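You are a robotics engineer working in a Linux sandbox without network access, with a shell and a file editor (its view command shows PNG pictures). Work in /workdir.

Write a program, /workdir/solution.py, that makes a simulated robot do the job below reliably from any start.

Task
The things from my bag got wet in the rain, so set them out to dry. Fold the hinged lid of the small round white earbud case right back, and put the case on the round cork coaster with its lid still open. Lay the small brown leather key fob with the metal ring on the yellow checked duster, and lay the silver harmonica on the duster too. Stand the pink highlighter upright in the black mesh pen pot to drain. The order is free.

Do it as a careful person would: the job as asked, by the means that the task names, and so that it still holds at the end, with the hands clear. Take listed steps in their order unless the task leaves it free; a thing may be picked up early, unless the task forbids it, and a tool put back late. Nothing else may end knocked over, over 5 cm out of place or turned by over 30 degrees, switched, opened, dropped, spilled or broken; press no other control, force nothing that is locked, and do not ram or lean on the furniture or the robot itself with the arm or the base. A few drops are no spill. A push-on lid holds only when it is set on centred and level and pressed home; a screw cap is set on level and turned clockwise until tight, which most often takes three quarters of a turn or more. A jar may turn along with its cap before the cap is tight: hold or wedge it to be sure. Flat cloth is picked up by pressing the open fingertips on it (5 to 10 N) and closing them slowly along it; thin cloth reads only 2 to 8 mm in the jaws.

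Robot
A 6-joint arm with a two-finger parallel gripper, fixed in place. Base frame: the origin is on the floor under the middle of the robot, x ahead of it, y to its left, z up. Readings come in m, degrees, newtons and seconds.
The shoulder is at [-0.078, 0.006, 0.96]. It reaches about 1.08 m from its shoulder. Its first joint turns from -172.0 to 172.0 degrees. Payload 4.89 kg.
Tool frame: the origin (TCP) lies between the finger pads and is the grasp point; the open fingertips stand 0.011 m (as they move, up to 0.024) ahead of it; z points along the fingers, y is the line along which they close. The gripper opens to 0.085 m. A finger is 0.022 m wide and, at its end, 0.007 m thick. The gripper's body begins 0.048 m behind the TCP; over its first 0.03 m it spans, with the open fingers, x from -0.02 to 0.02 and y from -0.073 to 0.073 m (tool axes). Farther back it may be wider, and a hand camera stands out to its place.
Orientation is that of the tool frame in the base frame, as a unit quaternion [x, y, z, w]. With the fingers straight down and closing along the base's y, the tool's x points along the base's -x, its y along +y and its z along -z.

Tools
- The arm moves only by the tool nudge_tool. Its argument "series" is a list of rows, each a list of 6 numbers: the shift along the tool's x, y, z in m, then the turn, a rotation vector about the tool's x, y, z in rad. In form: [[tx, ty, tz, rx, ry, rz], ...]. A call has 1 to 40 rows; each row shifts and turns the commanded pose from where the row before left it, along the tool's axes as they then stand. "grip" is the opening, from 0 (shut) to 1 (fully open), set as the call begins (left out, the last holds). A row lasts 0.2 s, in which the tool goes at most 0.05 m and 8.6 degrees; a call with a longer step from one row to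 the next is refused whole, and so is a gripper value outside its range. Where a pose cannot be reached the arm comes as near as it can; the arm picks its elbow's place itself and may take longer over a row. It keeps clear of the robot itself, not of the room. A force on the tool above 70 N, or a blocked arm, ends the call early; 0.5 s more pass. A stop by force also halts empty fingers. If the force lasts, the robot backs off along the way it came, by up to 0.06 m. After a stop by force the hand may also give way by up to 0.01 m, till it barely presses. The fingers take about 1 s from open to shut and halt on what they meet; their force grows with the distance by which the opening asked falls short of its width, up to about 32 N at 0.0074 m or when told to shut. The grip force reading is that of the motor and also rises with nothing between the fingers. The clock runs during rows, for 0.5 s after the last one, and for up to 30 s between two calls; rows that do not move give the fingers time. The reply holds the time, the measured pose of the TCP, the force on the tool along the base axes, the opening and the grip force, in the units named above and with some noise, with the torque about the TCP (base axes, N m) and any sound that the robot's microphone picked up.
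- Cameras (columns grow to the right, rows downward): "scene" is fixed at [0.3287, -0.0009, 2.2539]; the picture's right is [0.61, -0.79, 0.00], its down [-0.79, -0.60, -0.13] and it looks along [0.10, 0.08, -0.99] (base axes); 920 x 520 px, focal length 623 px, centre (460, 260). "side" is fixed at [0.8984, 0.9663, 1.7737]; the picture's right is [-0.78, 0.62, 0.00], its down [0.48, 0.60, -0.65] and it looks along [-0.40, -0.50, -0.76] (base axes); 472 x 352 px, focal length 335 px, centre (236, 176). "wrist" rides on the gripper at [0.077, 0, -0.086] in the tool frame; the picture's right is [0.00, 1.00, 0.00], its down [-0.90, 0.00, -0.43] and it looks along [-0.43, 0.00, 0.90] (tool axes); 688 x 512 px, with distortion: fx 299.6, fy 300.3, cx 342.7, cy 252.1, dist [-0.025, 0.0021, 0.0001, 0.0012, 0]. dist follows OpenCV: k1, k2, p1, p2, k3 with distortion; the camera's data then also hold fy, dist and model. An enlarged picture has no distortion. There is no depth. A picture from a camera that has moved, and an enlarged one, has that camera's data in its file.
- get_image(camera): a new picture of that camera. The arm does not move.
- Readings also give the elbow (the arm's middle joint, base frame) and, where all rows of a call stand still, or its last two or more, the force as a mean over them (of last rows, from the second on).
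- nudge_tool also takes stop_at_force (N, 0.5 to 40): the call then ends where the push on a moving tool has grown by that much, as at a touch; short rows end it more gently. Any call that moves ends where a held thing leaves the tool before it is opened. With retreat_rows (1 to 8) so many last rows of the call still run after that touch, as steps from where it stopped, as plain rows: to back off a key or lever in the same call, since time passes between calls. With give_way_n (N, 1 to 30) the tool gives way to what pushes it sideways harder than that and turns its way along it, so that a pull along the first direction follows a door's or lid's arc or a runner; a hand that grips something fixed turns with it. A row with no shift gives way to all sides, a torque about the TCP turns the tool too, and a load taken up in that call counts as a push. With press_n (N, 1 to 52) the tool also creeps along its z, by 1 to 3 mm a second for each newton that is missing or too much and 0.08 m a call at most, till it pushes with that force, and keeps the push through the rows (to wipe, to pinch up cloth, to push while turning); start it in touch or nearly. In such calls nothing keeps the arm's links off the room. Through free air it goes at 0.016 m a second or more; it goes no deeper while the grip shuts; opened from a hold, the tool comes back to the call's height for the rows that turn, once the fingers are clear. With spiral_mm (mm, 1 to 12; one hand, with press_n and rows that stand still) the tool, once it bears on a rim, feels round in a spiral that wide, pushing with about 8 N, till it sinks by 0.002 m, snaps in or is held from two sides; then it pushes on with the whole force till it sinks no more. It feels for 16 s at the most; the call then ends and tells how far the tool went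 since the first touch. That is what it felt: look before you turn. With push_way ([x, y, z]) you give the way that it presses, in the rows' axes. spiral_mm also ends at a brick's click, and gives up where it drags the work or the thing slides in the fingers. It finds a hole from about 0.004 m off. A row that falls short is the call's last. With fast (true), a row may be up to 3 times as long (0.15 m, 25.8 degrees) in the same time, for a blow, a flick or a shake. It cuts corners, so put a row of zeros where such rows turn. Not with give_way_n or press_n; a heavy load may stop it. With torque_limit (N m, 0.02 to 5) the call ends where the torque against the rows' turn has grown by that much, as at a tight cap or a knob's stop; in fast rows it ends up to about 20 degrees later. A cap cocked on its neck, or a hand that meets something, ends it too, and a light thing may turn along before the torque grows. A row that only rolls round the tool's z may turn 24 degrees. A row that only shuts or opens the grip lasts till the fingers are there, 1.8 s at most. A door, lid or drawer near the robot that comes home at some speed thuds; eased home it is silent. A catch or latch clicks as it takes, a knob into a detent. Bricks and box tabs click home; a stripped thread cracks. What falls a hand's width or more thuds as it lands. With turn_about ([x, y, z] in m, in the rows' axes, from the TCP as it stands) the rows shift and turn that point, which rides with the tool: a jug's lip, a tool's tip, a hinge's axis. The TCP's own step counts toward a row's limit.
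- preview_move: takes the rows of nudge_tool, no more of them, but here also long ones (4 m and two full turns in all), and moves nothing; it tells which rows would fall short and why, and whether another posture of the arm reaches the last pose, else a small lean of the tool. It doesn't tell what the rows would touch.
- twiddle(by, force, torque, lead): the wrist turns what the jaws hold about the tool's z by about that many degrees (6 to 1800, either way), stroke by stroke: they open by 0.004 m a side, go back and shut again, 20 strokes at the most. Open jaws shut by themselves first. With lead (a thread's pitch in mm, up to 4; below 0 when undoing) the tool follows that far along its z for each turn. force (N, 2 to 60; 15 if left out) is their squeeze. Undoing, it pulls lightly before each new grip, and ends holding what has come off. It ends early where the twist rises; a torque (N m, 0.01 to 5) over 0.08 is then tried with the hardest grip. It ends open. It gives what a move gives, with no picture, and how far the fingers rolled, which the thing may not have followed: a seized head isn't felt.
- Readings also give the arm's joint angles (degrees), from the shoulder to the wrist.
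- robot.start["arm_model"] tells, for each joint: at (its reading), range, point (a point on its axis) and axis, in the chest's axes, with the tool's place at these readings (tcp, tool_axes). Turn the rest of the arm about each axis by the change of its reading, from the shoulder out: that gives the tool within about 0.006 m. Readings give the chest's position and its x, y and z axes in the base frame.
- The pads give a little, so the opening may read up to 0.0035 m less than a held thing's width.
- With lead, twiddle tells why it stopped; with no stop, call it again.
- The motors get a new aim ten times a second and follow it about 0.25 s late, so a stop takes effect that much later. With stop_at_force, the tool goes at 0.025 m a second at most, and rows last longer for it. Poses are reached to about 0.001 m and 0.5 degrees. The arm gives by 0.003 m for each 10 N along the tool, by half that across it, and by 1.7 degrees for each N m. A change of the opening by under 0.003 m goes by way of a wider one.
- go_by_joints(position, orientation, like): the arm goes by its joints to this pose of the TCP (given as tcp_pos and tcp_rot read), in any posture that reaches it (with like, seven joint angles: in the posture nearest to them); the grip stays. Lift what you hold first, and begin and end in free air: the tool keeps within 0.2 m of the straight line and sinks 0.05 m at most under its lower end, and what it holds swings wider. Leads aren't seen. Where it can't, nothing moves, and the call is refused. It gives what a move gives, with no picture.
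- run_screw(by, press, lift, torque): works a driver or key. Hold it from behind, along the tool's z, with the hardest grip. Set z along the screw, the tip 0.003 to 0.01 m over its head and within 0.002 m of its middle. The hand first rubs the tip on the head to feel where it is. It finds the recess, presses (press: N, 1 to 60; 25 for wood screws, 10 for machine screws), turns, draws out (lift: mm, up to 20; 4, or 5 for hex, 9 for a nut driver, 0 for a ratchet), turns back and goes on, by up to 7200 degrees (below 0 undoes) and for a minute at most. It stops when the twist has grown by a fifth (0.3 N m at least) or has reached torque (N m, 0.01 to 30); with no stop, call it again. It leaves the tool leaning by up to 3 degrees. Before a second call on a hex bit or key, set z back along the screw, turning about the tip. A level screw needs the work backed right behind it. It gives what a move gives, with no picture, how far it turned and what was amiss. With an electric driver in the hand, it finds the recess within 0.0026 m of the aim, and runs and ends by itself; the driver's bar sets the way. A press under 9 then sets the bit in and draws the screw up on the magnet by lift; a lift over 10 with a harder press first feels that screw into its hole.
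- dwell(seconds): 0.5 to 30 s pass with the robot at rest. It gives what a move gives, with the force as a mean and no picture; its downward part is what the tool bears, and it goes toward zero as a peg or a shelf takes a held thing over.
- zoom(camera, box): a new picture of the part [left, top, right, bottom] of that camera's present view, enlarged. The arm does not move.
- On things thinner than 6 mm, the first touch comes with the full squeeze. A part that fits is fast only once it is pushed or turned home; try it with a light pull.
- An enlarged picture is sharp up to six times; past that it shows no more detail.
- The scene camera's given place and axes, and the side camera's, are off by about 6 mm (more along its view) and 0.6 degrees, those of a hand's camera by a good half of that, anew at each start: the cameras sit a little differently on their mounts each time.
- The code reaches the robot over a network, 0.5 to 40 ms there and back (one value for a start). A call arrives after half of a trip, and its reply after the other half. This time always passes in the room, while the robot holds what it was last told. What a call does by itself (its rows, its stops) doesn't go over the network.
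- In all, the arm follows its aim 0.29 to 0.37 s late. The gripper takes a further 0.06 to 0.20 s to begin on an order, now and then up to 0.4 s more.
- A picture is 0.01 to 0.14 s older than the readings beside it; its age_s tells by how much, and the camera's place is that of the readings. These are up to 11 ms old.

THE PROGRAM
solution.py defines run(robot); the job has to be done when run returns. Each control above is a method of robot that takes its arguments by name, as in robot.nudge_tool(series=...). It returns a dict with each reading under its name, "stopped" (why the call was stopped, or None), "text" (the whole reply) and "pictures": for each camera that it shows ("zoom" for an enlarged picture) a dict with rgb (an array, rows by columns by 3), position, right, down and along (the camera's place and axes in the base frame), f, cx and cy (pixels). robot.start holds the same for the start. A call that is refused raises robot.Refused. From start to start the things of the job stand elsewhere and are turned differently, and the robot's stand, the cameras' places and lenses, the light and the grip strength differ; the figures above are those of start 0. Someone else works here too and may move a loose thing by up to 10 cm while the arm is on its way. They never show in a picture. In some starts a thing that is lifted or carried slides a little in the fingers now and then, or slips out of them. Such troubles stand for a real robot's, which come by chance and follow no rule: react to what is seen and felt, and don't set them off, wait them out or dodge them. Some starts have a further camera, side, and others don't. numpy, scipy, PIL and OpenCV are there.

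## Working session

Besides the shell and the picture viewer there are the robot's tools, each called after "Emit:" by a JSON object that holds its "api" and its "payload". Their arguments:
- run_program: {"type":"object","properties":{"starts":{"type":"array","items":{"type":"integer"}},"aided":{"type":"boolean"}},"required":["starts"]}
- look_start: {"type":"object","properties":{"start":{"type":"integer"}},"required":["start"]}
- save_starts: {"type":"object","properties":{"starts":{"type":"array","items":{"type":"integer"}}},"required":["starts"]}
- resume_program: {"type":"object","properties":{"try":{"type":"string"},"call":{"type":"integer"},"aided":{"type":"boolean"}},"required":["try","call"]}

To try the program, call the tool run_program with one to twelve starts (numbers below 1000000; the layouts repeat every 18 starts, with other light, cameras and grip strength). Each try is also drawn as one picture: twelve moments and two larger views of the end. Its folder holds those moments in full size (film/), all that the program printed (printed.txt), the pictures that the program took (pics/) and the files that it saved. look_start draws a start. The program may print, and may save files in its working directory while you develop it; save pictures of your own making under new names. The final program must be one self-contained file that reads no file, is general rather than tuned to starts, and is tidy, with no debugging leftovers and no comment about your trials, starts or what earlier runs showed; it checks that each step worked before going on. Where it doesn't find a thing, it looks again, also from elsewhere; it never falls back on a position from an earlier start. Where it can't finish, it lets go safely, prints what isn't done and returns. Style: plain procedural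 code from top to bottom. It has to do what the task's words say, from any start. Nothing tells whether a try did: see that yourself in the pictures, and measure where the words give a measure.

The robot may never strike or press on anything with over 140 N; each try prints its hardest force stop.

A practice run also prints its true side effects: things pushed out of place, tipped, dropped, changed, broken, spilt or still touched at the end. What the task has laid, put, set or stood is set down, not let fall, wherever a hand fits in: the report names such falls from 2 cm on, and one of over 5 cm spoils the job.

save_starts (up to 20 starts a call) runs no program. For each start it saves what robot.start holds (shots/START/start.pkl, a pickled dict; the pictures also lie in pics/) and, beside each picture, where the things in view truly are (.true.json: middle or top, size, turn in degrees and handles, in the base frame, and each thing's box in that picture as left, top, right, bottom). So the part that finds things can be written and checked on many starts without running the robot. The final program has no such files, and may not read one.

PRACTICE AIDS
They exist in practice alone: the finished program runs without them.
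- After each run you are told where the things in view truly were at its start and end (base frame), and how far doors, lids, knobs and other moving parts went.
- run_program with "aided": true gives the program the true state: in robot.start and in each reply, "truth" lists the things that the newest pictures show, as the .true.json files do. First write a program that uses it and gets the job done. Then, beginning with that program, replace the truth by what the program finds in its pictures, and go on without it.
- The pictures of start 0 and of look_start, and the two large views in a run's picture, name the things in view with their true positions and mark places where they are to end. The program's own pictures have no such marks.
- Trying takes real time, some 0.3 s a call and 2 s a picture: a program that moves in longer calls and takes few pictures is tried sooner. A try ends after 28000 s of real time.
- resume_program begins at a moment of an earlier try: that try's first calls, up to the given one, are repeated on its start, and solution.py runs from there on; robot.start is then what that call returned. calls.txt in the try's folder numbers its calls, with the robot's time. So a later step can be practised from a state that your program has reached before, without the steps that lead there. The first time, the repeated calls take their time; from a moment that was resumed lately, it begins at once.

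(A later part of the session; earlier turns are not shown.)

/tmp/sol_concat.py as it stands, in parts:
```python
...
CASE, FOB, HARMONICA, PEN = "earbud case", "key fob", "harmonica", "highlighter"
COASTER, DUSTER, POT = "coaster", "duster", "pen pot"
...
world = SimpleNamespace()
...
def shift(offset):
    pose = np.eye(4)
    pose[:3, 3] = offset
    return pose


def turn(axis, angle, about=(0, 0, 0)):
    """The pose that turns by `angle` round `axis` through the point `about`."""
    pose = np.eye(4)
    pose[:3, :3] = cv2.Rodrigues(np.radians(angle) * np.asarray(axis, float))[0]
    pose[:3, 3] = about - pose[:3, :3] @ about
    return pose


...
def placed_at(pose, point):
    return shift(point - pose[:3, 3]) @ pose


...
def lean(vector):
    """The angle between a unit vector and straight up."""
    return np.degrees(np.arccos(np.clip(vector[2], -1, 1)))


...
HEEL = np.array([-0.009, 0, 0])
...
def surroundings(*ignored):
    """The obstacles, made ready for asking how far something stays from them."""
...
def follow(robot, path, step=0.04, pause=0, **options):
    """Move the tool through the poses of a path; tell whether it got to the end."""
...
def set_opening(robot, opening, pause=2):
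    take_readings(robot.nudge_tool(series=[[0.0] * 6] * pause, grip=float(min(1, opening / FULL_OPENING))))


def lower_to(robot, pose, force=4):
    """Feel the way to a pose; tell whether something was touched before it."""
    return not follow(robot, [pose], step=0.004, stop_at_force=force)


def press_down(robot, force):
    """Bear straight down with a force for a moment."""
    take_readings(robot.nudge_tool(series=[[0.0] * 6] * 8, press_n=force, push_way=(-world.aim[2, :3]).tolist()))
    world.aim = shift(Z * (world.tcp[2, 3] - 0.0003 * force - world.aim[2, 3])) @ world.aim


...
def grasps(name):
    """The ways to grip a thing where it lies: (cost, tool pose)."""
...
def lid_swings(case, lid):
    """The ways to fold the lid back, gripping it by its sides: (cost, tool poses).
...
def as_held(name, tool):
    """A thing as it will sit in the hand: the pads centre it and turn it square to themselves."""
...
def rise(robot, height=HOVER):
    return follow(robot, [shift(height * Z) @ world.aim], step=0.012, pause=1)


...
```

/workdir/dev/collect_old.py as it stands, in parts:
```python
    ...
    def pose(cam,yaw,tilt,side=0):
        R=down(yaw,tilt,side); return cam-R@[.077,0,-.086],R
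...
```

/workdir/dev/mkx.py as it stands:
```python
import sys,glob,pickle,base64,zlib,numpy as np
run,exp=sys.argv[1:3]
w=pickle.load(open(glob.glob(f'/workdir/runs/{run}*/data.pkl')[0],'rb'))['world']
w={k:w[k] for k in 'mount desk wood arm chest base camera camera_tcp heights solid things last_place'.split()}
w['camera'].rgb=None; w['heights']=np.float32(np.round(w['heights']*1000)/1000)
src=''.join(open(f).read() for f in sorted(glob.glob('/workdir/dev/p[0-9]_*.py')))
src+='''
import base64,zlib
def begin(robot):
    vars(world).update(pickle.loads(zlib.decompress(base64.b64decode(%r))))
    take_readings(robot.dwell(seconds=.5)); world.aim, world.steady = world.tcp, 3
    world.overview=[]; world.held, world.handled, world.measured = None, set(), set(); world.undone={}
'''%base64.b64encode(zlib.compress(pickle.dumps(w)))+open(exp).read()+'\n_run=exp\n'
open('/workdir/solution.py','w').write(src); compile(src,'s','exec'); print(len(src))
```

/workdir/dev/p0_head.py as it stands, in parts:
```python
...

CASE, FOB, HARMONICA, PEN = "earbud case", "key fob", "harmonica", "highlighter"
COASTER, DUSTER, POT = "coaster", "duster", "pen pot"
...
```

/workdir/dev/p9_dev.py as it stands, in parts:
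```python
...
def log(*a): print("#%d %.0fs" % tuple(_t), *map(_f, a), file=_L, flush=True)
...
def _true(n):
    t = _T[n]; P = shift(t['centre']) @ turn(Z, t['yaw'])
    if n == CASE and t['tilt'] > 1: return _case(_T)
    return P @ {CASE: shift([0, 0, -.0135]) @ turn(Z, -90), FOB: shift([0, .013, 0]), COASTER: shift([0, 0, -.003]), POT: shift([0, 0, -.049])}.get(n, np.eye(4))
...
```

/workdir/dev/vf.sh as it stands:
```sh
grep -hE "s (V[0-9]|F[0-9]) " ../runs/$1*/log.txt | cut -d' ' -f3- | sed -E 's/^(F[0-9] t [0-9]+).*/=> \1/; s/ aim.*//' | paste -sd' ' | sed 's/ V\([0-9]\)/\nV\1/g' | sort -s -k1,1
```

```bash
cd /workdir/runs; for r in 017_start42 017_start45 017_start46 017_start47; do echo == $r; grep -E "grasp earbud|place earbud|sits earbud|inhand down|swing|fit earbud|lid width" $r*/log.txt | awk '/swing/{f=1} f' | cut -c1-215 | sed -E 's/earbud case//; s/around [0-9.]+ //; s/colour [0-9.]+ //' | head -42; done
```

```text
== 017_start42
#380 488s swing 7
#383 498s fit  [0.4285,0.5177,0.7559] -30.24 lean 0 lid 30.2 score 0.81 ERR [0.5,-0.3,-0.6] -0.2 tilt 0 lid 29.5
#386 504s lid width 0.038
#403 525s fit  [0.4177,0.5272,0.7624] -21.5 lean 49 lid 103.1 score 0.83 ERR [0.8,-0.3,-0.8] 0.6 tilt 49 lid 104.4
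#403 525s grasp  1.917 [0.3991,0.5421,0.7914] z [0.4081,-0.3258,-0.8528] x [0.6665,-0.5321,0.5222] y [-0.6239,-0.7815,0.0] [57.3,40.6,0.0,94.7,131.7,121.3,-83.1] 0.01231
#406 540s fit  [0.4176,0.5271,0.7624] -21.68 lean 49 lid 103.7 score 0.85 ERR [0.7,-0.4,-0.8] 0.5 tilt 49 lid 104.4
#408 545s fit  [0.4177,0.5273,0.7624] -21.68 lean 49 lid 105.2 score 0.80 ERR [0.8,-0.3,-0.8] 0.5 tilt 49 lid 104.4
#412 549s sits  0.755 tilt 0.7984 slide 0.001778  ERR [0.4,0.1,-0.7] 0.5 tilt 49 lid 104.4
#412 549s place  0.7486 [0.413,0.52,0.7915] z [-0.1033,0.3005,-0.9482] x [0.304,-0.8981,-0.3177] [36.6,32.4,0.0,109.3,147.6,72.4,-71.2]
#415 554s sits  0.7079 tilt 0.9614 slide 0.001836  ERR [0.0,0.1,-0.4] 0.5 tilt 1 lid 104.6
#420 558s sits  0.7794 tilt 0.9913 slide 0.001898  ERR [0.5,0.4,-1.1] 0.5 tilt 1 lid 104.7
#423 563s inhand down 0.0368 ERR [-0.3,-0.3,-1.1] 0.5 tilt 1 lid 104.9
#439 578s fit  [0.4053,0.5371,0.7634] -72.87 lean 58 lid 104.2 score 0.83 ERR [1.3,-0.0,-0.3] -0.3 tilt 57 lid 105.0
#439 578s grasp  2.124 [0.3894,0.5576,0.7895] z [0.3677,-0.4739,-0.8001] x [0.4906,-0.6321,0.5998] y [-0.79,-0.6131,0.0] [59.5,45.3,0.0,84.1,113.9,123.9,-63.5] 0.01069
#442 594s fit  [0.405,0.5373,0.7634] -73.02 lean 58 lid 104.2 score 0.82 ERR [1.0,0.2,-0.3] -0.5 tilt 57 lid 105.0
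#444 598s fit  [0.4049,0.5371,0.7634] -73.22 lean 58 lid 103.5 score 0.80 ERR [1.0,-0.0,-0.3] -0.7 tilt 57 lid 105.0
#448 603s sits  0.744 tilt 0.9748 slide 0.001529  ERR [0.1,0.1,-0.9] -1.7 tilt 57 lid 104.9
#448 603s place  0.7427 [0.4126,0.5191,0.7922] z [-0.0682,0.3608,-0.9302] x [0.1875,-0.9111,-0.3671] [35.8,32.1,0.0,112.5,154.1,70.6,-64.1]
#451 608s sits  0.7161 tilt 1.166 slide 0.001874  ERR [-0.4,0.5,-0.6] -0.1 tilt 1 lid 105.0
#456 612s sits  0.7459 tilt 1.093 slide 0.001987  ERR [-0.5,0.1,-1.1] -0.1 tilt 1 lid 105.0
#459 617s inhand down 0.0369 ERR [-0.1,0.5,-1.0] -0.1 tilt 1 lid 105.0
#475 632s fit  [0.413,0.5323,0.7622] -99.14 lean 50 lid 105.3 score 0.84 ERR [1.5,-0.5,-0.1] -0.4 tilt 50 lid 105.0
#475 632s grasp  1.906 [0.4096,0.5561,0.7908] z [0.0756,-0.5285,-0.8455] x [0.1197,-0.837,0.5339] y [-0.9899,-0.1416,0.0] [54.0,49.0,0.0,71.9,96.6,111.8,-39.3] 0.01179
#478 648s fit  [0.4126,0.5322,0.7622] -99.21 lean 50 lid 105.2 score 0.84 ERR [1.1,-0.5,-0.1] -0.4 tilt 50 lid 105.0
#480 653s fit  [0.4125,0.5323,0.7622] -99.32 lean 50 lid 104.7 score 0.78 ERR [1.0,-0.4,-0.1] -0.6 tilt 50 lid 105.0
#484 657s sits  0.7832 tilt 2.401 slide 0.001389  ERR [1.0,-0.4,-1.2] -5.0 tilt 50 lid 105.0
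#484 657s place  0.7443 [0.409,0.52,0.7921] z [0.1078,0.3055,-0.9461] x [-0.303,-0.8962,-0.324] [40.0,31.8,0.0,115.1,163.3,80.5,-29.9]
#487 662s sits  0.7328 tilt 2.137 slide 0.001667  ERR [0.8,0.9,-0.8] -3.8 tilt 2 lid 105.0
#492 667s sits  0.7396 tilt 2.263 slide 0.002218  ERR [0.4,-0.5,-0.7] -3.5 tilt 2 lid 105.0
#495 672s inhand down 0.037 ERR [0.3,1.1,-0.9] -2.8 tilt 1 lid 105.0
#511 688s fit  [0.417,0.5395,0.7631] -128.1 lean 58 lid 106.5 score 0.80 ERR [1.3,0.3,-0.5] 0.1 tilt 57 lid 105.0
#511 688s grasp  2.098 [0.4248,0.5642,0.7893] z [-0.1808,-0.5716,-0.8003] x [-0.2413,-0.7631,0.5996] y [-0.9535,0.3015,0.0] [50.3,57.2,0.0,55.4,77.8,103.0,-18.0] 0.01048
#514 706s fit  [0.4169,0.5393,0.7631] -128.2 lean 58 lid 104.6 score 0.84 ERR [1.3,0.1,-0.5] -0.0 tilt 57 lid 105.0
#516 710s fit  [0.4167,0.5395,0.7631] -128.3 lean 58 lid 103.5 score 0.80 ERR [1.1,0.3,-0.5] -0.1 tilt 57 lid 105.0
#520 714s sits  0.7543 tilt 0.6521 slide 0.0009338  ERR [0.7,0.2,-1.4] -1.2 tilt 58 lid 104.7
#520 714s place  0.7425 [0.407,0.5198,0.7909] z [0.2102,0.3041,-0.9292] x [-0.5101,-0.7766,-0.3696] [42.0,32.5,0.0,117.3,171.0,85.1,-13.7]
#523 720s sits  0.757 tilt 1.076 slide 0.002231  ERR [1.0,1.2,-0.6] -0.9 tilt 1 lid 104.9
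#528 724s sits  0.7522 tilt 1.07 slide 0.002202  ERR [0.4,0.9,-0.7] -0.9 tilt 1 lid 105.0
#531 730s inhand down 0.0367 ERR [0.4,1.4,0.1] -0.9 tilt 0 lid 105.0
#547 745s fit  [0.4128,0.525,0.7564] -134.2 lean 0 lid 105.1 score 0.81 ERR [0.8,-0.0,-0.1] -0.2 tilt 1 lid 105.0
#628 815s fit  [0.4128,0.5252,0.7563] -134.2 lean 0 lid 105 score 0.81 ERR [0.8,0.2,-0.2] -0.2 tilt 1 lid 105.0
== 017_start45
#309 403s swing 0
#312 411s fit  [0.4301,0.5306,0.7558] -60.17 lean 0 lid 30.84 score 0.73 ERR [-0.9,-0.4,-0.7] -0.2 tilt 0 lid 29.9
#315 416s lid width 0.038
#332 437s fit  [0.4255,0.5414,0.7624] -50.99 lean 49 lid 104 score 0.83 ERR [-0.3,-0.2,-0.8] -0.3 tilt 49 lid 105.0
#332 437s grasp  1.853 [0.4166,0.5631,0.7915] z [0.1974,-0.48,-0.8548] x [0.3251,-0.7905,0.519] y [-0.9248,-0.3804,0.0] [55.2,47.4,0.0,76.3,105.5,115.8,-52.9] 0.01238
#335 451s fit  [0.4253,0.5417,0.7624] -51.11 lean 49 lid 105.7 score 0.83 ERR [-0.6,0.2,-0.8] -0.4 tilt 49 lid 105.0
#337 455s fit  [0.4254,0.5417,0.7624] -51.07 lean 49 lid 105.7 score 0.80 ERR [-0.5,0.2,-0.8] -0.4 tilt 49 lid 105.0
#341 459s sits  0.778 tilt 1.474 slide 0.001069  ERR [-0.9,0.3,-0.6] 2.0 tilt 49 lid 104.8
#341 459s place  0.7491 [0.4223,0.5397,0.793] z [-0.027,0.3208,-0.9468] x [0.0592,-0.9449,-0.3218] [38.3,33.8,0.0,108.3,152.8,74.4,-53.9]
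#344 464s sits  0.749 tilt 1.285 slide 0.001096  ERR [0.1,0.7,0.1] 1.5 tilt 1 lid 105.0
#349 468s sits  0.8061 tilt 1.419 slide 0.001363  ERR [0.1,0.6,-0.0] 1.6 tilt 1 lid 105.0
#352 472s inhand down 0.037 ERR [-0.5,1.0,0.1] 1.5 tilt 1 lid 105.0
#368 487s fit  [0.4215,0.5495,0.7621] -77.07 lean 50 lid 105.5 score 0.83 ERR [-0.7,-0.6,-0.3] -0.3 tilt 50 lid 105.0
#368 487s grasp  1.966 [0.4092,0.5704,0.7907] z [0.2699,-0.4594,-0.8463] x [0.4287,-0.7297,0.5328] y [-0.8622,-0.5065,0.0] [56.9,46.9,0.0,78.6,109.8,118.5,-59.5] 0.01166
#371 501s fit  [0.4216,0.5498,0.7621] -76.98 lean 50 lid 105.2 score 0.83 ERR [-0.7,-0.2,-0.3] -0.2 tilt 50 lid 105.0
#373 505s fit  [0.4215,0.5499,0.7621] -77.16 lean 50 lid 103.8 score 0.78 ERR [-0.8,-0.2,-0.3] -0.4 tilt 50 lid 105.0
#377 509s sits  0.7847 tilt 1.236 slide 0.001104  ERR [-0.2,0.7,-1.2] 2.3 tilt 51 lid 105.0
#377 509s place  0.7485 [0.4226,0.5432,0.7932] z [-0.0606,0.3221,-0.9448] x [0.1891,-0.9256,-0.3278] [38.0,34.2,0.0,107.0,150.3,73.1,-62.1]
#380 514s sits  0.7009 tilt 1.269 slide 0.0007673  ERR [-0.6,0.6,-0.4] 1.6 tilt 1 lid 105.0
#385 517s sits  0.7634 tilt 1.071 slide 0.001128  ERR [-0.3,0.6,-0.4] 1.6 tilt 1 lid 105.0
#388 522s inhand down 0.0367 ERR [-0.0,0.6,-0.8] 1.6 tilt 0 lid 105.0
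#404 537s fit  [0.4217,0.5463,0.7563] -92.4 lean 0 lid 104.7 score 0.79 ERR [-0.3,-0.7,-0.2] 0.6 tilt 0 lid 105.0
#485 599s fit  [0.4218,0.5462,0.7561] -92.39 lean 0 lid 104.7 score 0.78 ERR [-0.2,-0.8,-0.4] 0.6 tilt 0 lid 105.0
== 017_start46
#368 457s swing 7
#371 466s fit  [0.3406,0.4299,0.7564] 136 lean 0 lid 30.24 score 0.79 ERR [0.6,-0.1,-0.1] -0.0 tilt 0 lid 29.7
#374 472s lid width 0.0381
#391 493s fit  [0.3529,0.42,0.7612] 146 lean 49 lid 104.3 score 0.84 ERR [1.3,0.0,-2.0] -0.2 tilt 49 lid 104.6
#391 493s grasp  2.015 [0.3676,0.4016,0.7904] z [-0.3237,0.4025,-0.8563] x [-0.5366,0.6673,0.5165] y [0.7793,0.6266,0.0] [22.4,23.6,0.0,125.1,139.0,60.3,71.0] 0.01128
#394 510s fit  [0.3525,0.4196,0.7612] 146.1 lean 49 lid 105.6 score 0.83 ERR [0.9,-0.3,-2.0] -0.1 tilt 49 lid 104.6
#396 514s fit  [0.3525,0.4195,0.7612] 146.4 lean 49 lid 102.9 score 0.80 ERR [0.9,-0.4,-2.0] 0.1 tilt 49 lid 104.6
#400 519s sits  0.7823 tilt 1.883 slide 0.001098  ERR [1.4,-0.7,-1.7] 2.2 tilt 49 lid 104.4
#400 519s place  0.8299 [0.3479,0.4162,0.7921] z [0.284,-0.1367,-0.949] x [-0.8473,0.4276,-0.3151] [48.4,24.5,0.0,123.9,153.6,107.7,74.4]
#403 523s sits  0.7872 tilt 1.67 slide 0.001707  ERR [2.7,-0.9,0.4] 1.8 tilt 1 lid 104.6
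#408 527s sits  0.8046 tilt 1.588 slide 0.001493  ERR [2.5,-0.8,-0.1] 1.8 tilt 1 lid 104.7
#411 532s inhand down 0.0372 ERR [2.7,-0.3,-0.1] 1.8 tilt 1 lid 104.8
#427 549s fit  [0.3603,0.4092,0.7631] 172.3 lean 50 lid 104.3 score 0.83 ERR [1.6,-0.0,-0.1] 0.4 tilt 50 lid 105.0
#427 549s grasp  2.251 [0.3832,0.4061,0.7919] z [-0.4075,0.0556,-0.9115] x [-0.9031,0.1232,0.4113] y [0.1351,0.9908,0.0] [29.5,28.2,0.0,109.2,117.6,75.6,34.7] 0.01284
#430 564s fit  [0.3601,0.409,0.7631] 172.3 lean 50 lid 103.5 score 0.83 ERR [1.3,-0.2,-0.1] 0.5 tilt 50 lid 105.0
#432 569s fit  [0.3601,0.4093,0.7631] 172.3 lean 50 lid 107.2 score 0.74 ERR [1.3,0.1,-0.1] 0.5 tilt 50 lid 105.0
#436 573s sits  0.7474 tilt 0.7009 slide 0.001496  ERR [1.2,0.3,-0.1] 0.2 tilt 50 lid 105.0
#436 573s place  0.8431 [0.3466,0.4131,0.7914] z [0.4579,0.0006,-0.889] x [-0.889,0.0019,-0.4579] [49.6,26.6,0.0,132.1,177.2,110.4,46.3]
#439 577s sits  0.6956 tilt 1.142 slide 0.002663  ERR [0.7,-0.0,1.8] -0.2 tilt 1 lid 105.0
#444 581s sits  0.7416 tilt 0.8821 slide 0.001808  ERR [1.3,-0.1,0.8] -0.2 tilt 1 lid 105.0
#447 586s inhand down 0.0378 ERR [0.7,0.1,0.9] -0.1 tilt 1 lid 105.0
#463 601s fit  [0.3732,0.4145,0.7645] 163.7 lean 58 lid 105.6 score 0.80 ERR [1.5,0.2,0.9] 0.1 tilt 57 lid 105.0
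#463 601s grasp  2.805 [0.3968,0.4158,0.791] z [-0.3567,-0.0192,-0.934] x [-0.9327,-0.0502,0.3572] y [-0.0537,0.9986,0.0] [31.8,29.9,0.0,105.7,117.0,80.1,27.1] 0.01254
#466 616s fit  [0.373,0.4144,0.7645] 163.7 lean 58 lid 106.5 score 0.82 ERR [1.3,0.0,0.9] 0.1 tilt 57 lid 105.0
#468 620s fit  [0.3728,0.4145,0.7645] 163.7 lean 58 lid 106.9 score 0.69 ERR [1.1,0.1,0.9] 0.0 tilt 57 lid 105.0
#472 624s sits  0.6891 tilt 0.587 slide 0.0008174  ERR [1.3,0.9,1.1] 1.4 tilt 57 lid 104.8
#472 624s place  0.964 [0.3464,0.419,0.7916] z [0.5063,-0.3488,-0.7887] x [-0.6517,0.4442,-0.6148] [57.3,30.8,0.0,119.5,148.8,127.9,92.2]
#475 631s sits  0.756 tilt 1.178 slide 0.002498  ERR [0.9,-0.3,1.3] 1.1 tilt 1 lid 105.0
#480 636s sits  0.7452 tilt 0.6375 slide 0.001718  ERR [0.9,-0.0,0.8] 1.1 tilt 1 lid 105.0
#483 641s inhand down 0.0367 ERR [0.7,-0.3,0.8] 1.1 tilt 1 lid 105.0
#499 657s fit  [0.3663,0.4081,0.7635] 118.7 lean 57 lid 104.7 score 0.83 ERR [1.8,-0.4,-0.1] -0.4 tilt 57 lid 105.0
#499 657s grasp  2.039 [0.3856,0.3909,0.7898] z [-0.447,0.3981,-0.8011] x [-0.5982,0.5328,0.5986] y [0.6651,0.7468,0.0] [19.4,26.5,0.0,118.8,125.5,58.4,55.4] 0.01091
#502 675s fit  [0.3659,0.408,0.7635] 118.8 lean 57 lid 104.7 score 0.82 ERR [1.3,-0.5,-0.1] -0.3 tilt 57 lid 105.0
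#504 679s fit  [0.3659,0.4078,0.7635] 118.7 lean 57 lid 105.6 score 0.80 ERR [1.4,-0.7,-0.1] -0.4 tilt 57 lid 105.0
#508 684s sits  0.7727 tilt 0.8122 slide 0.00168  ERR [0.3,-0.6,-0.2] 3.3 tilt 58 lid 104.6
#508 684s place  0.9067 [0.348,0.4184,0.7921] z [0.3055,-0.213,-0.928] x [-0.7701,0.5179,-0.3724] [50.5,25.9,0.0,121.2,148.9,111.8,84.1]
#511 689s sits  0.7566 tilt 1.036 slide 0.002356  ERR [1.2,-0.8,0.9] 1.0 tilt 1 lid 104.8
#516 693s sits  0.7846 tilt 0.9744 slide 0.002361  ERR [0.7,-0.4,0.3] 1.0 tilt 1 lid 104.9
#519 698s inhand down 0.0366 ERR [0.8,-0.7,0.2] 2.0 tilt 1 lid 105.0
#535 714s fit  [0.3666,0.4089,0.7634] 118.4 lean 57 lid 104.7 score 0.83 ERR [1.1,0.4,-0.2] 0.6 tilt 57 lid 105.0
#535 714s grasp  2.067 [0.3858,0.3915,0.7896] z [-0.4449,0.4004,-0.8011] x [-0.5955,0.5359,0.5985] y [0.6689,0.7433,0.0] [19.4,26.6,0.0,118.9,125.8,58.3,55.7] 0.01075
#538 733s fit  [0.3664,0.4087,0.7634] 118.5 lean 57 lid 105.1 score 0.82 ERR [0.9,0.2,-0.2] 0.7 tilt 57 lid 105.0
== 017_start47
#314 389s swing 0
#317 397s fit  [0.3867,0.4146,0.7558] -74.36 lean 0 lid 30.53 score 0.74 ERR [-0.3,-0.4,-0.7] -0.4 tilt 0 lid 29.6
#320 403s lid width 0.0381
#337 424s fit  [0.3853,0.4244,0.7618] -65.38 lean 49 lid 103.4 score 0.84 ERR [-0.1,-0.4,-1.5] -0.5 tilt 49 lid 104.0
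#337 424s grasp  1.952 [0.3821,0.4479,0.7908] z [0.0704,-0.5162,-0.8536] x [0.1154,-0.8457,0.521] y [-0.9908,-0.1352,0.0] [50.1,36.7,0.0,95.9,110.3,112.7,-43.2] 0.01136
#340 438s fit  [0.3852,0.4245,0.7618] -65.41 lean 49 lid 105.1 score 0.84 ERR [-0.2,-0.3,-1.5] -0.5 tilt 49 lid 104.0
#342 443s fit  [0.3855,0.4245,0.7618] -65.3 lean 49 lid 103.5 score 0.80 ERR [0.1,-0.3,-1.5] -0.4 tilt 49 lid 104.0
#346 447s sits  0.7907 tilt 0.8991 slide 0.0006523  ERR [-0.1,0.1,-0.8] -0.9 tilt 49 lid 103.8
#346 447s place  0.7447 [0.3785,0.4303,0.7931] z [0.0585,0.3137,-0.9477] x [-0.1862,-0.9292,-0.3191] [32.7,23.8,0.0,129.1,165.9,76.6,-44.5]
#349 452s sits  0.7153 tilt 0.9188 slide 0.000617  ERR [0.9,1.0,-0.7] -1.2 tilt 1 lid 104.0
#354 455s sits  0.7567 tilt 0.7557 slide 0.0004151  ERR [-0.0,1.0,-1.2] -1.2 tilt 1 lid 104.1
#357 460s inhand down 0.0368 ERR [0.2,0.7,-1.3] -1.0 tilt 1 lid 104.2
#373 476s fit  [0.3844,0.4371,0.763] -56.19 lean 53 lid 103.2 score 0.81 ERR [-0.5,-0.3,-0.9] 0.5 tilt 53 lid 104.5
#373 476s grasp  1.907 [0.3892,0.4612,0.7907] z [-0.1105,-0.5484,-0.8289] x [-0.1638,-0.8125,0.5594] y [-0.9803,0.1976,0.0] [47.9,41.4,0.0,85.9,97.1,106.6,-26.2] 0.01144
#376 489s fit  [0.3842,0.4372,0.763] -56.53 lean 53 lid 104.6 score 0.83 ERR [-0.6,-0.2,-0.9] 0.2 tilt 53 lid 104.5
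#378 494s fit  [0.3845,0.4373,0.763] -56.3 lean 53 lid 104.5 score 0.78 ERR [-0.3,-0.2,-0.9] 0.4 tilt 53 lid 104.5
#382 498s sits  0.7929 tilt 1.076 slide 0.001591  ERR [0.2,-0.2,-0.6] 0.3 tilt 53 lid 104.4
#382 498s place  0.7397 [0.3763,0.4309,0.7926] z [0.1634,0.2967,-0.9409] x [-0.4954,-0.8001,-0.3383] [35.2,24.5,0.0,131.2,173.6,81.5,-21.9]
#385 502s sits  0.7583 tilt 1.353 slide 0.00128  ERR [-0.0,0.1,-0.3] 0.1 tilt 1 lid 104.5
#390 506s sits  0.7717 tilt 0.5212 slide 0.0007024  ERR [-0.0,0.2,-0.8] 0.1 tilt 1 lid 104.6
#393 511s inhand down 0.0364 ERR [0.3,0.3,-0.7] 1.1 tilt 1 lid 104.7
#409 526s fit  [0.3814,0.4366,0.7561] -90.71 lean 0 lid 104.6 score 0.78 ERR [-0.6,-0.4,-0.4] 0.3 tilt 0 lid 104.8
#490 589s fit  [0.3814,0.4366,0.7561] -90.7 lean 0 lid 104.6 score 0.78 ERR [-0.6,-0.4,-0.4] 0.3 tilt 0 lid 104.8
```

```bash
cd /workdir/dev && cat > x7.py <<'EOF'
def exp(robot):
    begin(robot); room=surroundings(CASE,COASTER) ; home=shift([.351,.460,.756])@turn(Z,-90); rng=np.random.default_rng(5)
    def tr(tag):
        r=robot.get_image(camera="wrist"); t=_T[CASE]; P=_true(CASE); l=_T[CASE+' lid']
        d=np.subtract(l['pivot'],t['centre']); pitch=np.degrees(np.arctan2(d[2],np.hypot(*d[:2]))-np.arctan2(13.5,19))
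        log(tag,'t',t['tilt'],'p %.1f r %.1f'%(pitch,np.degrees(l['axis'][2])),'z %.1f'%(t['centre'][2]*1000-769.5),'l',l['now'],'w',world.width,'g',r.get('finger_force'),'f',r.get('wrist_force'))
        world.things[CASE]=SimpleNamespace(pose=P,lid=l['now']); return world.things[CASE]
    def go(T): follow(robot,[shift(.05*Z)@T,T],step=.025,pause=1,grip=.056/.085)
    c=tr('now'); c.pose[2,3]=.756; poses=lid_swings(c.pose,c.lid)[0][1]
    go(poses[0]); set_opening(robot,.042,1); set_opening(robot,.033,3); follow(robot,[shift(-.02*k/20*Y)@p for k,p in enumerate(poses)],pause=1); tr('swung'); set_opening(robot,.056,5)
    c=tr('now')
    for k in range(44):
        var=k%4
        if lean(c.pose[:3,2])<20:
            set_opening(robot,0,3); follow(robot,[shift(.003*Z)@c.pose@turn(-Y,14,HEEL)@np.linalg.inv(c.pose)@world.aim]); set_opening(robot,.056,6); c=tr('tip')
        rise(robot,.05)
        T=shift(rng.uniform(-.0012,.0012,3))@grasps(CASE)[0][1]
        go(T); set_opening(robot,.044,1)
        set_opening(robot,0,3); hd=as_held(CASE,world.tcp)
        e=rng.uniform(-1.5,1.5,2)*(.5,1)
        T=home@turn(X,e[0])@turn(Y,e[1])@np.linalg.inv(hd.pose); follow(robot,[shift(.015*Z)@world.aim,shift(.015*Z)@T,shift(.006*Z)@T]); t=lower_to(robot,shift(-.008*Z)@T,3)
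        w=world.width
        if w<.03: return
        if var==0: press_down(robot,12); press_down(robot,2)
        elif var==1:
            press_down(robot,4); set_opening(robot,w-.0005,3); press_down(robot,5); press_down(robot,1)
        elif var==2:
            set_opening(robot,w,3); follow(robot,[shift(-.003*Z)@world.aim],step=.0006,pause=1); press_down(robot,1)
        else:
            set_opening(robot,w+.0005,3); follow(robot,[shift(-.002*Z)@world.aim],step=.0006,pause=1)
        tr('V%d %.1f %.1f'%(var,*e))
        set_opening(robot,w+.005,4); set_opening(robot,.054,4); c=tr('F%d'%var); world.aim=placed_at(world.aim,world.tcp[:3,3])
EOF
python3 mkx.py 007_start40 x7.py; ls ../runs | tail -8
```

```text
177393
015_start40
016_start40
017_start42
017_start43
017_start44
017_start45
017_start46
017_start47
```

Emit:
{"api": "resume_program", "payload": {"try": "007_start40", "call": 333, "aided": true}}

```text
start 40: the program ran to its end; ended at 1469 s after 666 calls; force stops 0; side effects: none; picture: runs/018_start40/film.png
truly, at the start (base frame, m): earbud case lid middle [0.148, 0.791, 0.796], turned to 29.7 degrees (shut 0.0, open 105.0); earbud case middle [0.154, 0.789, 0.767], turned 74.0 degrees; coaster middle [0.351, 0.476, 0.753], turned 159.0 degrees; key fob middle [0.315, 0.77, 0.756], turned -139.0 degrees; duster middle [0.449, 0.275, 0.751], its own corners [[0.338, 0.155, 0.751], [0.553, 0.16, 0.753], [0.551, 0.379, 0.753], [0.336, 0.375, 0.752]], 100% lying open; harmonica middle [0.56, 0.631, 0.76], turned 10.0 degrees; highlighter middle [0.441, 0.635, 0.758], turned -101.0 degrees; pen pot middle [0.68, 0.583, 0.799], turned 65.0 degrees
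truly, at the end (base frame, m): earbud case lid middle [0.355, 0.516, 0.769], turned to 104.9 degrees (shut 0.0, open 105.0); earbud case middle [0.346, 0.474, 0.772], turned -12.0 degrees; coaster middle [0.357, 0.48, 0.753], turned 162.0 degrees; key fob middle [0.45, 0.246, 0.754], turned 180.0 degrees; duster middle [0.449, 0.275, 0.751], its own corners [[0.338, 0.155, 0.751], [0.553, 0.16, 0.753], [0.551, 0.379, 0.753], [0.336, 0.375, 0.752]], 100% lying open; harmonica middle [0.447, 0.315, 0.761], turned 0.0 degrees; highlighter middle [0.678, 0.584, 0.815], turned -39.0 degrees; pen pot middle [0.679, 0.583, 0.799], turned 65.0 degrees; aa battery middle [0.602, 0.2, 0.757], turned 70.0 degrees; mixer middle [0.72, 0.36, 0.772], turned -90.0 degrees; aa battery middle [0.633, 0.188, 0.757], turned 95.0 degrees; memory stick middle [0.674, 0.675, 0.754], turned 20.0 degrees; computer mouse middle [0.4, 0.89, 0.772], turned 8.0 degrees
truly, parts that move: earbud case lid turns from 0 (shut) to 105 (open) degrees: 29.7 at the start, 28.7 to 105 on the way, 104.9 at the end; microphone fader slides from 0 (shut) to 60 (open) mm: 0 at the start, 0 to 0 on the way, 0 at the end; keyboard fader slides from 0 (shut) to 60 (open) mm: 0 at the start, 0 to 0 on the way, 0 at the end; computer fader slides from 0 (shut) to 60 (open) mm: 0 at the start, 0 to 0 on the way, 0 at the end; main fader slides from 0 (shut) to 60 (open) mm: 0 at the start, 0 to 0 on the way, 0 at the end; microphone gain knob turns from -135 (shut) to 135 (open) degrees: -135 at the start, -135 to -135 on the way, -135 at the end; keyboard gain knob turns from -135 (shut) to 135 (open) degrees: -135 at the start, -135 to -135 on the way, -135 at the end; computer gain knob turns from -135 (shut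) to 135 (open) degrees: -135 at the start, -135 to -135 on the way, -135 at the end
```

```bash
cd /workdir/dev && sh vf.sh 018
```

```text
V0 -0.3 -1.3 t 1 p -1.0 r 0.0 z 0.5 l 105 w 0.0367 g None f None => F0 t 0
V0 -0.7 0.5 t 1 p -1.0 r 0.6 z 0.5 l 105 w 0.0369 g None f None => F0 t 0
V0 -0.3 0.9 t 0 p -1.0 r 0.0 z 0.5 l 105 w 0.0366 g None f None => F0 t 0
V0 0.2 -1.2 t 0 p 1.0 r 0.0 z -0.5 l 105 w 0.0369 g None f None => F0 t 0
V0 0.1 -0.1 t 0 p 0.4 r 0.0 z 0.5 l 104.9 w 0.0367 g None f None => F0 t 0
V0 0.0 -0.7 t 3 p -1.3 r 1.7 z 0.5 l 105 w 0.0348 g None f None => F0 t 49
V0 -0.2 0.3 t 0 p -1.1 r 0.6 z 0.5 l 104.9 w 0.037 g None f None => F0 t 0
V0 0.7 -0.4 t 0 p 1.0 r 0.0 z -0.5 l 104.9 w 0.0368 g None f None => F0 t 0
V0 0.1 0.7 t 0 p 1.0 r 0.0 z -0.5 l 104.7 w 0.0371 g None f None => F0 t 0
V0 -0.5 0.6 t 0 p -1.1 r 0.6 z 0.5 l 104.9 w 0.037 g None f None => F0 t 0
V0 -0.5 -1.5 t 0 p -1.0 r 0.0 z 0.5 l 105 w 0.0368 g None f None => F0 t 0
V1 -0.7 1.5 t 49 p -47.9 r -8.6 z 1.5 l 105 w 0.0365 g None f None => F1 t 49
V1 0.6 -1.4 t 53 p -45.2 r 24.6 z 1.5 l 105 w 0.0357 g None f None => F1 t 53
V1 -0.7 1.3 t 49 p -47.6 r 8.6 z 1.5 l 105 w 0.0365 g None f None => F1 t 49
V1 0.4 -0.9 t 50 p -45.7 r -12.0 z 1.5 l 105 w 0.0369 g None f None => F1 t 49
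V1 -0.7 -0.2 t 0 p 2.4 r 0.0 z -0.5 l 105 w 0.0361 g None f None => F1 t 0
V1 0.5 -0.7 t 50 p -47.9 r 12.0 z 1.5 l 104.5 w 0.0349 g None f None => F1 t 49
V1 0.3 -1.5 t 53 p -45.2 r -24.6 z 1.5 l 105 w 0.036 g None f None => F1 t 53
V1 -0.4 1.1 t 49 p -48.2 r 8.6 z 1.5 l 104.9 w 0.0372 g None f None => F1 t 49
V1 0.2 -0.8 t 1 p 1.0 r 0.0 z -0.5 l 105 w 0.0365 g None f None => F1 t 1
V1 0.3 0.0 t 49 p -47.7 r 8.6 z 1.5 l 104.9 w 0.0367 g None f None => F1 t 49
V1 0.2 1.4 t 49 p -47.7 r -8.6 z 1.5 l 104.9 w 0.0369 g None f None => F1 t 49
V2 0.7 1.2 t 49 p -47.6 r 8.6 z 2.5 l 104.8 w 0.0369 g None f None => F2 t 49
V2 -0.1 -0.9 t 0 p -1.1 r 0.0 z 0.5 l 105 w 0.0369 g None f None => F2 t 0
V2 0.7 -0.3 t 49 p -47.6 r -8.6 z 2.5 l 105 w 0.0367 g None f None => F2 t 49
V2 0.3 0.3 t 49 p -48.2 r 8.6 z 2.5 l 104.8 w 0.0368 g None f None => F2 t 49
V2 -0.3 1.5 t 49 p -47.6 r 8.6 z 2.5 l 104.9 w 0.0376 g None f None => F2 t 49
V2 -0.5 -0.5 t 0 p 0.4 r 0.0 z 0.5 l 104.4 w 0.037 g None f None => F2 t 0
V2 -0.4 -1.4 t 0 p 0.4 r 0.0 z 0.5 l 105 w 0.0365 g None f None => F2 t 0
V2 -0.3 -0.0 t 49 p -47.6 r 8.6 z 2.5 l 104.9 w 0.0376 g None f None => F2 t 49
V2 0.7 0.7 t 49 p -47.6 r 8.6 z 2.5 l 104.8 w 0.0363 g None f None => F2 t 49
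V2 -0.0 1.3 t 0 p -1.1 r 0.0 z 0.5 l 104.9 w 0.0369 g None f None => F2 t 0
V2 0.6 -1.2 t 0 p -1.0 r 0.0 z 0.5 l 104.9 w 0.0367 g None f None => F2 t 0
V3 0.3 -1.3 t 0 p -1.0 r 0.0 z 0.5 l 104.8 w 0.0372 g None f None => F3 t 0
V3 -0.5 0.6 t 0 p -1.0 r 0.0 z 0.5 l 104.9 w 0.0368 g None f None => F3 t 0
V3 0.4 0.5 t 0 p -1.0 r 0.0 z 0.5 l 105 w 0.0375 g None f None => F3 t 0
V3 0.5 -1.0 t 0 p -1.1 r 0.0 z 0.5 l 104.7 w 0.0375 g None f None => F3 t 0
V3 -0.1 -1.3 t 1 p -1.0 r 0.0 z 0.5 l 104.8 w 0.0385 g None f None => F3 t 1
V3 -0.1 0.5 t 53 p -45.3 r 25.2 z 1.5 l 104.8 w 0.0368 g None f None => F3 t 53
V3 -0.2 -0.4 t 0 p -1.1 r 0.0 z 0.5 l 105 w 0.037 g None f None => F3 t 0
V3 -0.0 1.0 t 49 p -48.2 r 8.6 z 2.5 l 104.8 w 0.0372 g None f None => F3 t 49
V3 -0.4 -1.4 t 53 p -45.5 r 24.6 z 1.5 l 104.8 w 0.0364 g None f None => F3 t 53
V3 -0.5 -0.5 t 0 p 0.4 r 0.0 z 0.5 l 104.9 w 0.0379 g None f None => F3 t 0
V3 -0.3 0.4 t 49 p -47.8 r -8.6 z 2.5 l 104.9 w 0.0372 g None f None => F3 t 49
```

```bash
cd /workdir/runs; grep -vE " spot | short |duster|inhand" 017_start44/log.txt | cut -c1-200 | sed -E 's/around [0-9.]+ //; s/colour [0-9.]+ //' | awk 'NR>2' | grep -vE "fit coaster|fit key fob|fit highl|fit pen pot" | head -64
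```

```text
#106 122s fit earbud case [0.2821,0.9284,0.7517] -112.4 lean 0 lid 30.48 score 0.75 ERR [1.1,1.4,-1.8] 0.6 tilt 0 lid 29.7
#175 197s fit harmonica [0.575,0.6329,0.7603] -9.408 lean 0 lid 0 score 0.75 ERR [1.0,1.9,0.3] -0.4 tilt 0
#175 197s grasp harmonica 9.246 [0.592,0.6273,0.7798] z [0.513,0.0372,-0.8576] x [0.843,-0.2102,0.4951] y [-0.1619,-0.9769,-0.1392] [46.2,54.3,0.0,77.5,155.8,110.1,-126.6] 0.003458
#178 207s fit harmonica [0.5741,0.6327,0.7603] -9.178 lean 0 lid 0 score 0.74 ERR [0.1,1.7,0.3] -0.2 tilt 0
#179 211s MOVED harmonica [0.574, 0.631, 0.76] -9 [0.56, 0.568, 0.76] -9 0 last seen 178 tcp [0.5922,0.627,0.8495]
#180 211s fit harmonica [0.5724,0.6299,0.7603] -2.065 lean 0 lid 0 score 0.12 ERR [12.4,61.9,0.3] 6.9 tilt 0
#180 211s TROUBLE harmonica the harmonica is no longer where it was seen
#204 238s fit harmonica [0.5562,0.5965,0.7603] -8.961 lean 0 lid 0 score 0.22 ERR [-3.8,28.5,0.3] 0.0 tilt 0
#216 247s fit harmonica [0.561,0.57,0.7607] -8.871 lean 0 lid 0 score 0.72 ERR [1.0,2.0,0.7] 0.1 tilt 0
#216 247s TROUBLE harmonica there is no room to grip the harmonica
#239 270s fit harmonica [0.561,0.5699,0.7611] -8.804 lean 0 lid 0 score 0.71 ERR [1.0,1.9,1.1] 0.2 tilt 0
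#239 270s TROUBLE harmonica there is no room to grip the harmonica
#262 293s fit harmonica [0.5609,0.57,0.7607] -9.053 lean 0 lid 0 score 0.72 ERR [0.9,2.0,0.7] -0.1 tilt 0
#262 293s TROUBLE harmonica there is no room to grip the harmonica
#285 316s fit harmonica [0.561,0.5701,0.7611] -9.044 lean 0 lid 0 score 0.72 ERR [1.0,2.1,1.1] -0.0 tilt 0
#285 316s grasp key fob 4.802 [0.5042,0.9019,0.7798] z [0.4378,0.3239,-0.8387] x [0.6742,0.4988,0.5446] y [0.5947,-0.8039,0.0] [59.0,79.3,0.0,26.7,136.9,102.0,-160.8] 0.02725
#290 336s touch True -0.002655 -1.086e-05
#294 341s width 0.0453
#295 342s place key fob 3.706 [0.4485,0.2396,0.7736] z [0.3047,-0.452,-0.8384] x [0.4767,-0.6896,0.5451] [31.4,28.0,0.0,129.3,159.1,123.0,-93.7]
#301 353s down True 0.00187 0.0453
#318 370s grasp highlighter 1.446 [0.3688,0.6322,0.7763] z [0.706,-0.0393,-0.7071] x [0.706,-0.0393,0.7071] y [-0.0556,-0.9985,0.0] [66.1,49.6,0.0,95.4,164.6,131.4,-118.2] 0.03
#322 384s touch True -0.001589 6.404e-05
#326 388s width 0.0156
#328 389s sits highlighter 0.6637 tilt 1.45 slide 0.001529  ERR [-1.1,0.3,0.1] -0.3 tilt 0
#328 389s place highlighter 0.7474 [0.5438,0.4835,0.8588] z [-0.1842,0.6817,-0.708] x [0.1818,-0.6843,-0.7062] [18.5,33.9,0.0,103.5,140.8,45.2,-85.0]
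#331 397s sits highlighter 0.6997 tilt 1.254 slide 0.001591  ERR [0.3,-0.4,1.5] -143.5 tilt 90
#335 405s down True -0.0007905 0.0156
#352 420s pink 353
#352 420s grasp earbud case 5.428 [0.283,0.9252,0.784] z [-0.078,0.2569,-0.9633] x [-0.4054,-0.8909,-0.2048] y [-0.9108,0.3745,0.1736] [65.7,72.9,0.0,30.2,114.9,79.8,0.2] 0.00724
#355 433s fit earbud case [0.2816,0.9285,0.7517] -112.3 lean 0 lid 30.58 score 0.77 ERR [0.6,1.5,-1.8] -0.3 tilt 0 lid 29.6
#357 437s fit earbud case [0.2819,0.9294,0.7517] -112.1 lean 0 lid 31.11 score 0.75 ERR [0.9,2.4,-1.8] -0.1 tilt 0 lid 29.6
#359 440s width 0.0377
#361 442s sits earbud case 0.68 tilt 18.7 slide 0.006829 SLID ERR [0.4,2.6,-3.1] 2.5 tilt 10 lid 10.1
#361 442s place earbud case 2.553 [0.412,0.5005,0.7954] z [-0.0636,-0.1024,-0.9927] x [-0.1822,-0.9768,0.1124] [43.0,34.1,0.0,98.3,125.8,91.8,-36.2]
#364 452s sits earbud case 0.6707 tilt 3.42 slide 0.001208  ERR [3.3,10.9,-11.1] -2.4 tilt 21 lid 10.3
#368 456s down True -0.007704 0.0377
#369 456s sits earbud case 0.6622 tilt 17.55 slide 0.03843 SLID ERR [2.4,11.0,-11.1] -2.4 tilt 21 lid 10.3
#371 458s MOVED earbud case [0.411, 0.495, 0.772] -13 [0.409, 0.489, 0.77] -12 0 last seen 370 tcp [0.4115,0.4974,0.7877]
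#386 471s fit earbud case [0.4101,0.4898,0.7513] -104.1 lean 0 lid 10.87 score 0.78 ERR [1.1,0.8,-5.2] -2.1 tilt 0 lid 7.9
#386 471s grasp earbud case 3.566 [0.4101,0.4898,0.7822] z [-0.0,0.0,-1.0] x [-0.2443,-0.9697,0.0] y [-0.9697,0.2443,0.0] [41.6,32.5,0.0,106.2,138.7,90.0,-34.3] 0.005874
#389 482s fit earbud case [0.4102,0.4914,0.7513] -98.09 lean 0 lid 10.18 score 0.77 ERR [1.2,2.4,-5.2] 3.9 tilt 0 lid 7.9
#391 486s fit earbud case [0.4099,0.4926,0.7513] -101.4 lean 0 lid 10.76 score 0.68 ERR [0.9,3.6,-5.2] 0.6 tilt 0 lid 7.9
#393 489s width 0.0371
#395 490s sits earbud case 0.7757 tilt 2.532 slide 0.002931  ERR [0.9,3.4,-4.8] 0.6 tilt 0 lid 7.9
#395 490s place earbud case 2.657 [0.4115,0.5025,0.7869] z [-0.0006,-0.0028,-1.0] x [-0.2009,-0.9796,0.0028] [42.4,33.1,0.0,104.0,136.9,90.1,-36.0]
#398 496s sits earbud case 0.7716 tilt 2.616 slide 0.00274  ERR [0.4,3.8,-4.3] 1.1 tilt 0 lid 7.9
#402 500s down True -0.004654 0.0371
#403 500s sits earbud case 0.7728 tilt 2.675 slide 0.002984  ERR [0.5,3.4,-5.2] 1.1 tilt 0 lid 7.9
#422 520s fit earbud case [0.4127,0.5013,0.7557] -106.1 lean 0 lid 8.633 score 0.82 ERR [0.7,1.3,-0.8] -0.1 tilt 0 lid 7.9
#422 520s swing 1
#425 528s fit earbud case [0.4127,0.5012,0.7557] -104 lean 0 lid 8.586 score 0.73 ERR [0.7,1.2,-0.8] 2.0 tilt 0 lid 7.9
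#428 534s lid width 0.0375
#429 539s MOVED earbud case [0.412, 0.5, 0.77] -16 [0.415, 0.504, 0.774] -13 9 last seen 428 tcp [0.4102,0.4926,0.8087]
#430 541s MOVED earbud case [0.415, 0.504, 0.774] -13 [0.414, 0.516, 0.772] -7 49 last seen 429 tcp [0.4259,0.5553,0.8037]
#445 554s fit earbud case [0.415,0.5069,0.7626] -106.5 lean 49 lid 105.5 score 0.84 ERR [0.9,1.1,-0.6] 0.1 tilt 49 lid 104.7
#445 554s grasp earbud case 1.784 [0.4148,0.5305,0.7916] z [0.0054,-0.5203,-0.854] x [0.0088,-0.8539,0.5203] y [-0.9999,-0.0103,0.0] [51.3,47.1,0.0,75.1,96.9,109.2,-34.9] 0.01258
#448 567s fit earbud case [0.4148,0.5067,0.7626] -106.5 lean 49 lid 104.2 score 0.84 ERR [0.7,0.9,-0.6] 0.1 tilt 49 lid 104.7
#450 572s fit earbud case [0.4146,0.507,0.7626] -106.5 lean 49 lid 106.5 score 0.77 ERR [0.5,1.2,-0.6] 0.1 tilt 49 lid 104.7
#452 574s width 0.037
#454 576s sits earbud case 0.7837 tilt 1.945 slide 0.001189  ERR [1.1,1.3,-0.6] -1.3 tilt 49 lid 104.5
#454 576s place earbud case 0.7421 [0.4129,0.5172,0.7924] z [0.1792,0.2611,-0.9485] x [-0.5222,-0.7919,-0.3166] [41.6,32.0,0.0,115.1,165.1,85.6,-14.3]
#457 580s sits earbud case 0.7597 tilt 1.858 slide 0.001961  ERR [0.7,0.0,0.9] -1.1 tilt 2 lid 104.7
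#461 583s down True 0.0009833 0.037
#462 583s sits earbud case 0.7542 tilt 1.72 slide 0.001724  ERR [1.5,-0.2,0.5] -1.1 tilt 2 lid 104.7
```

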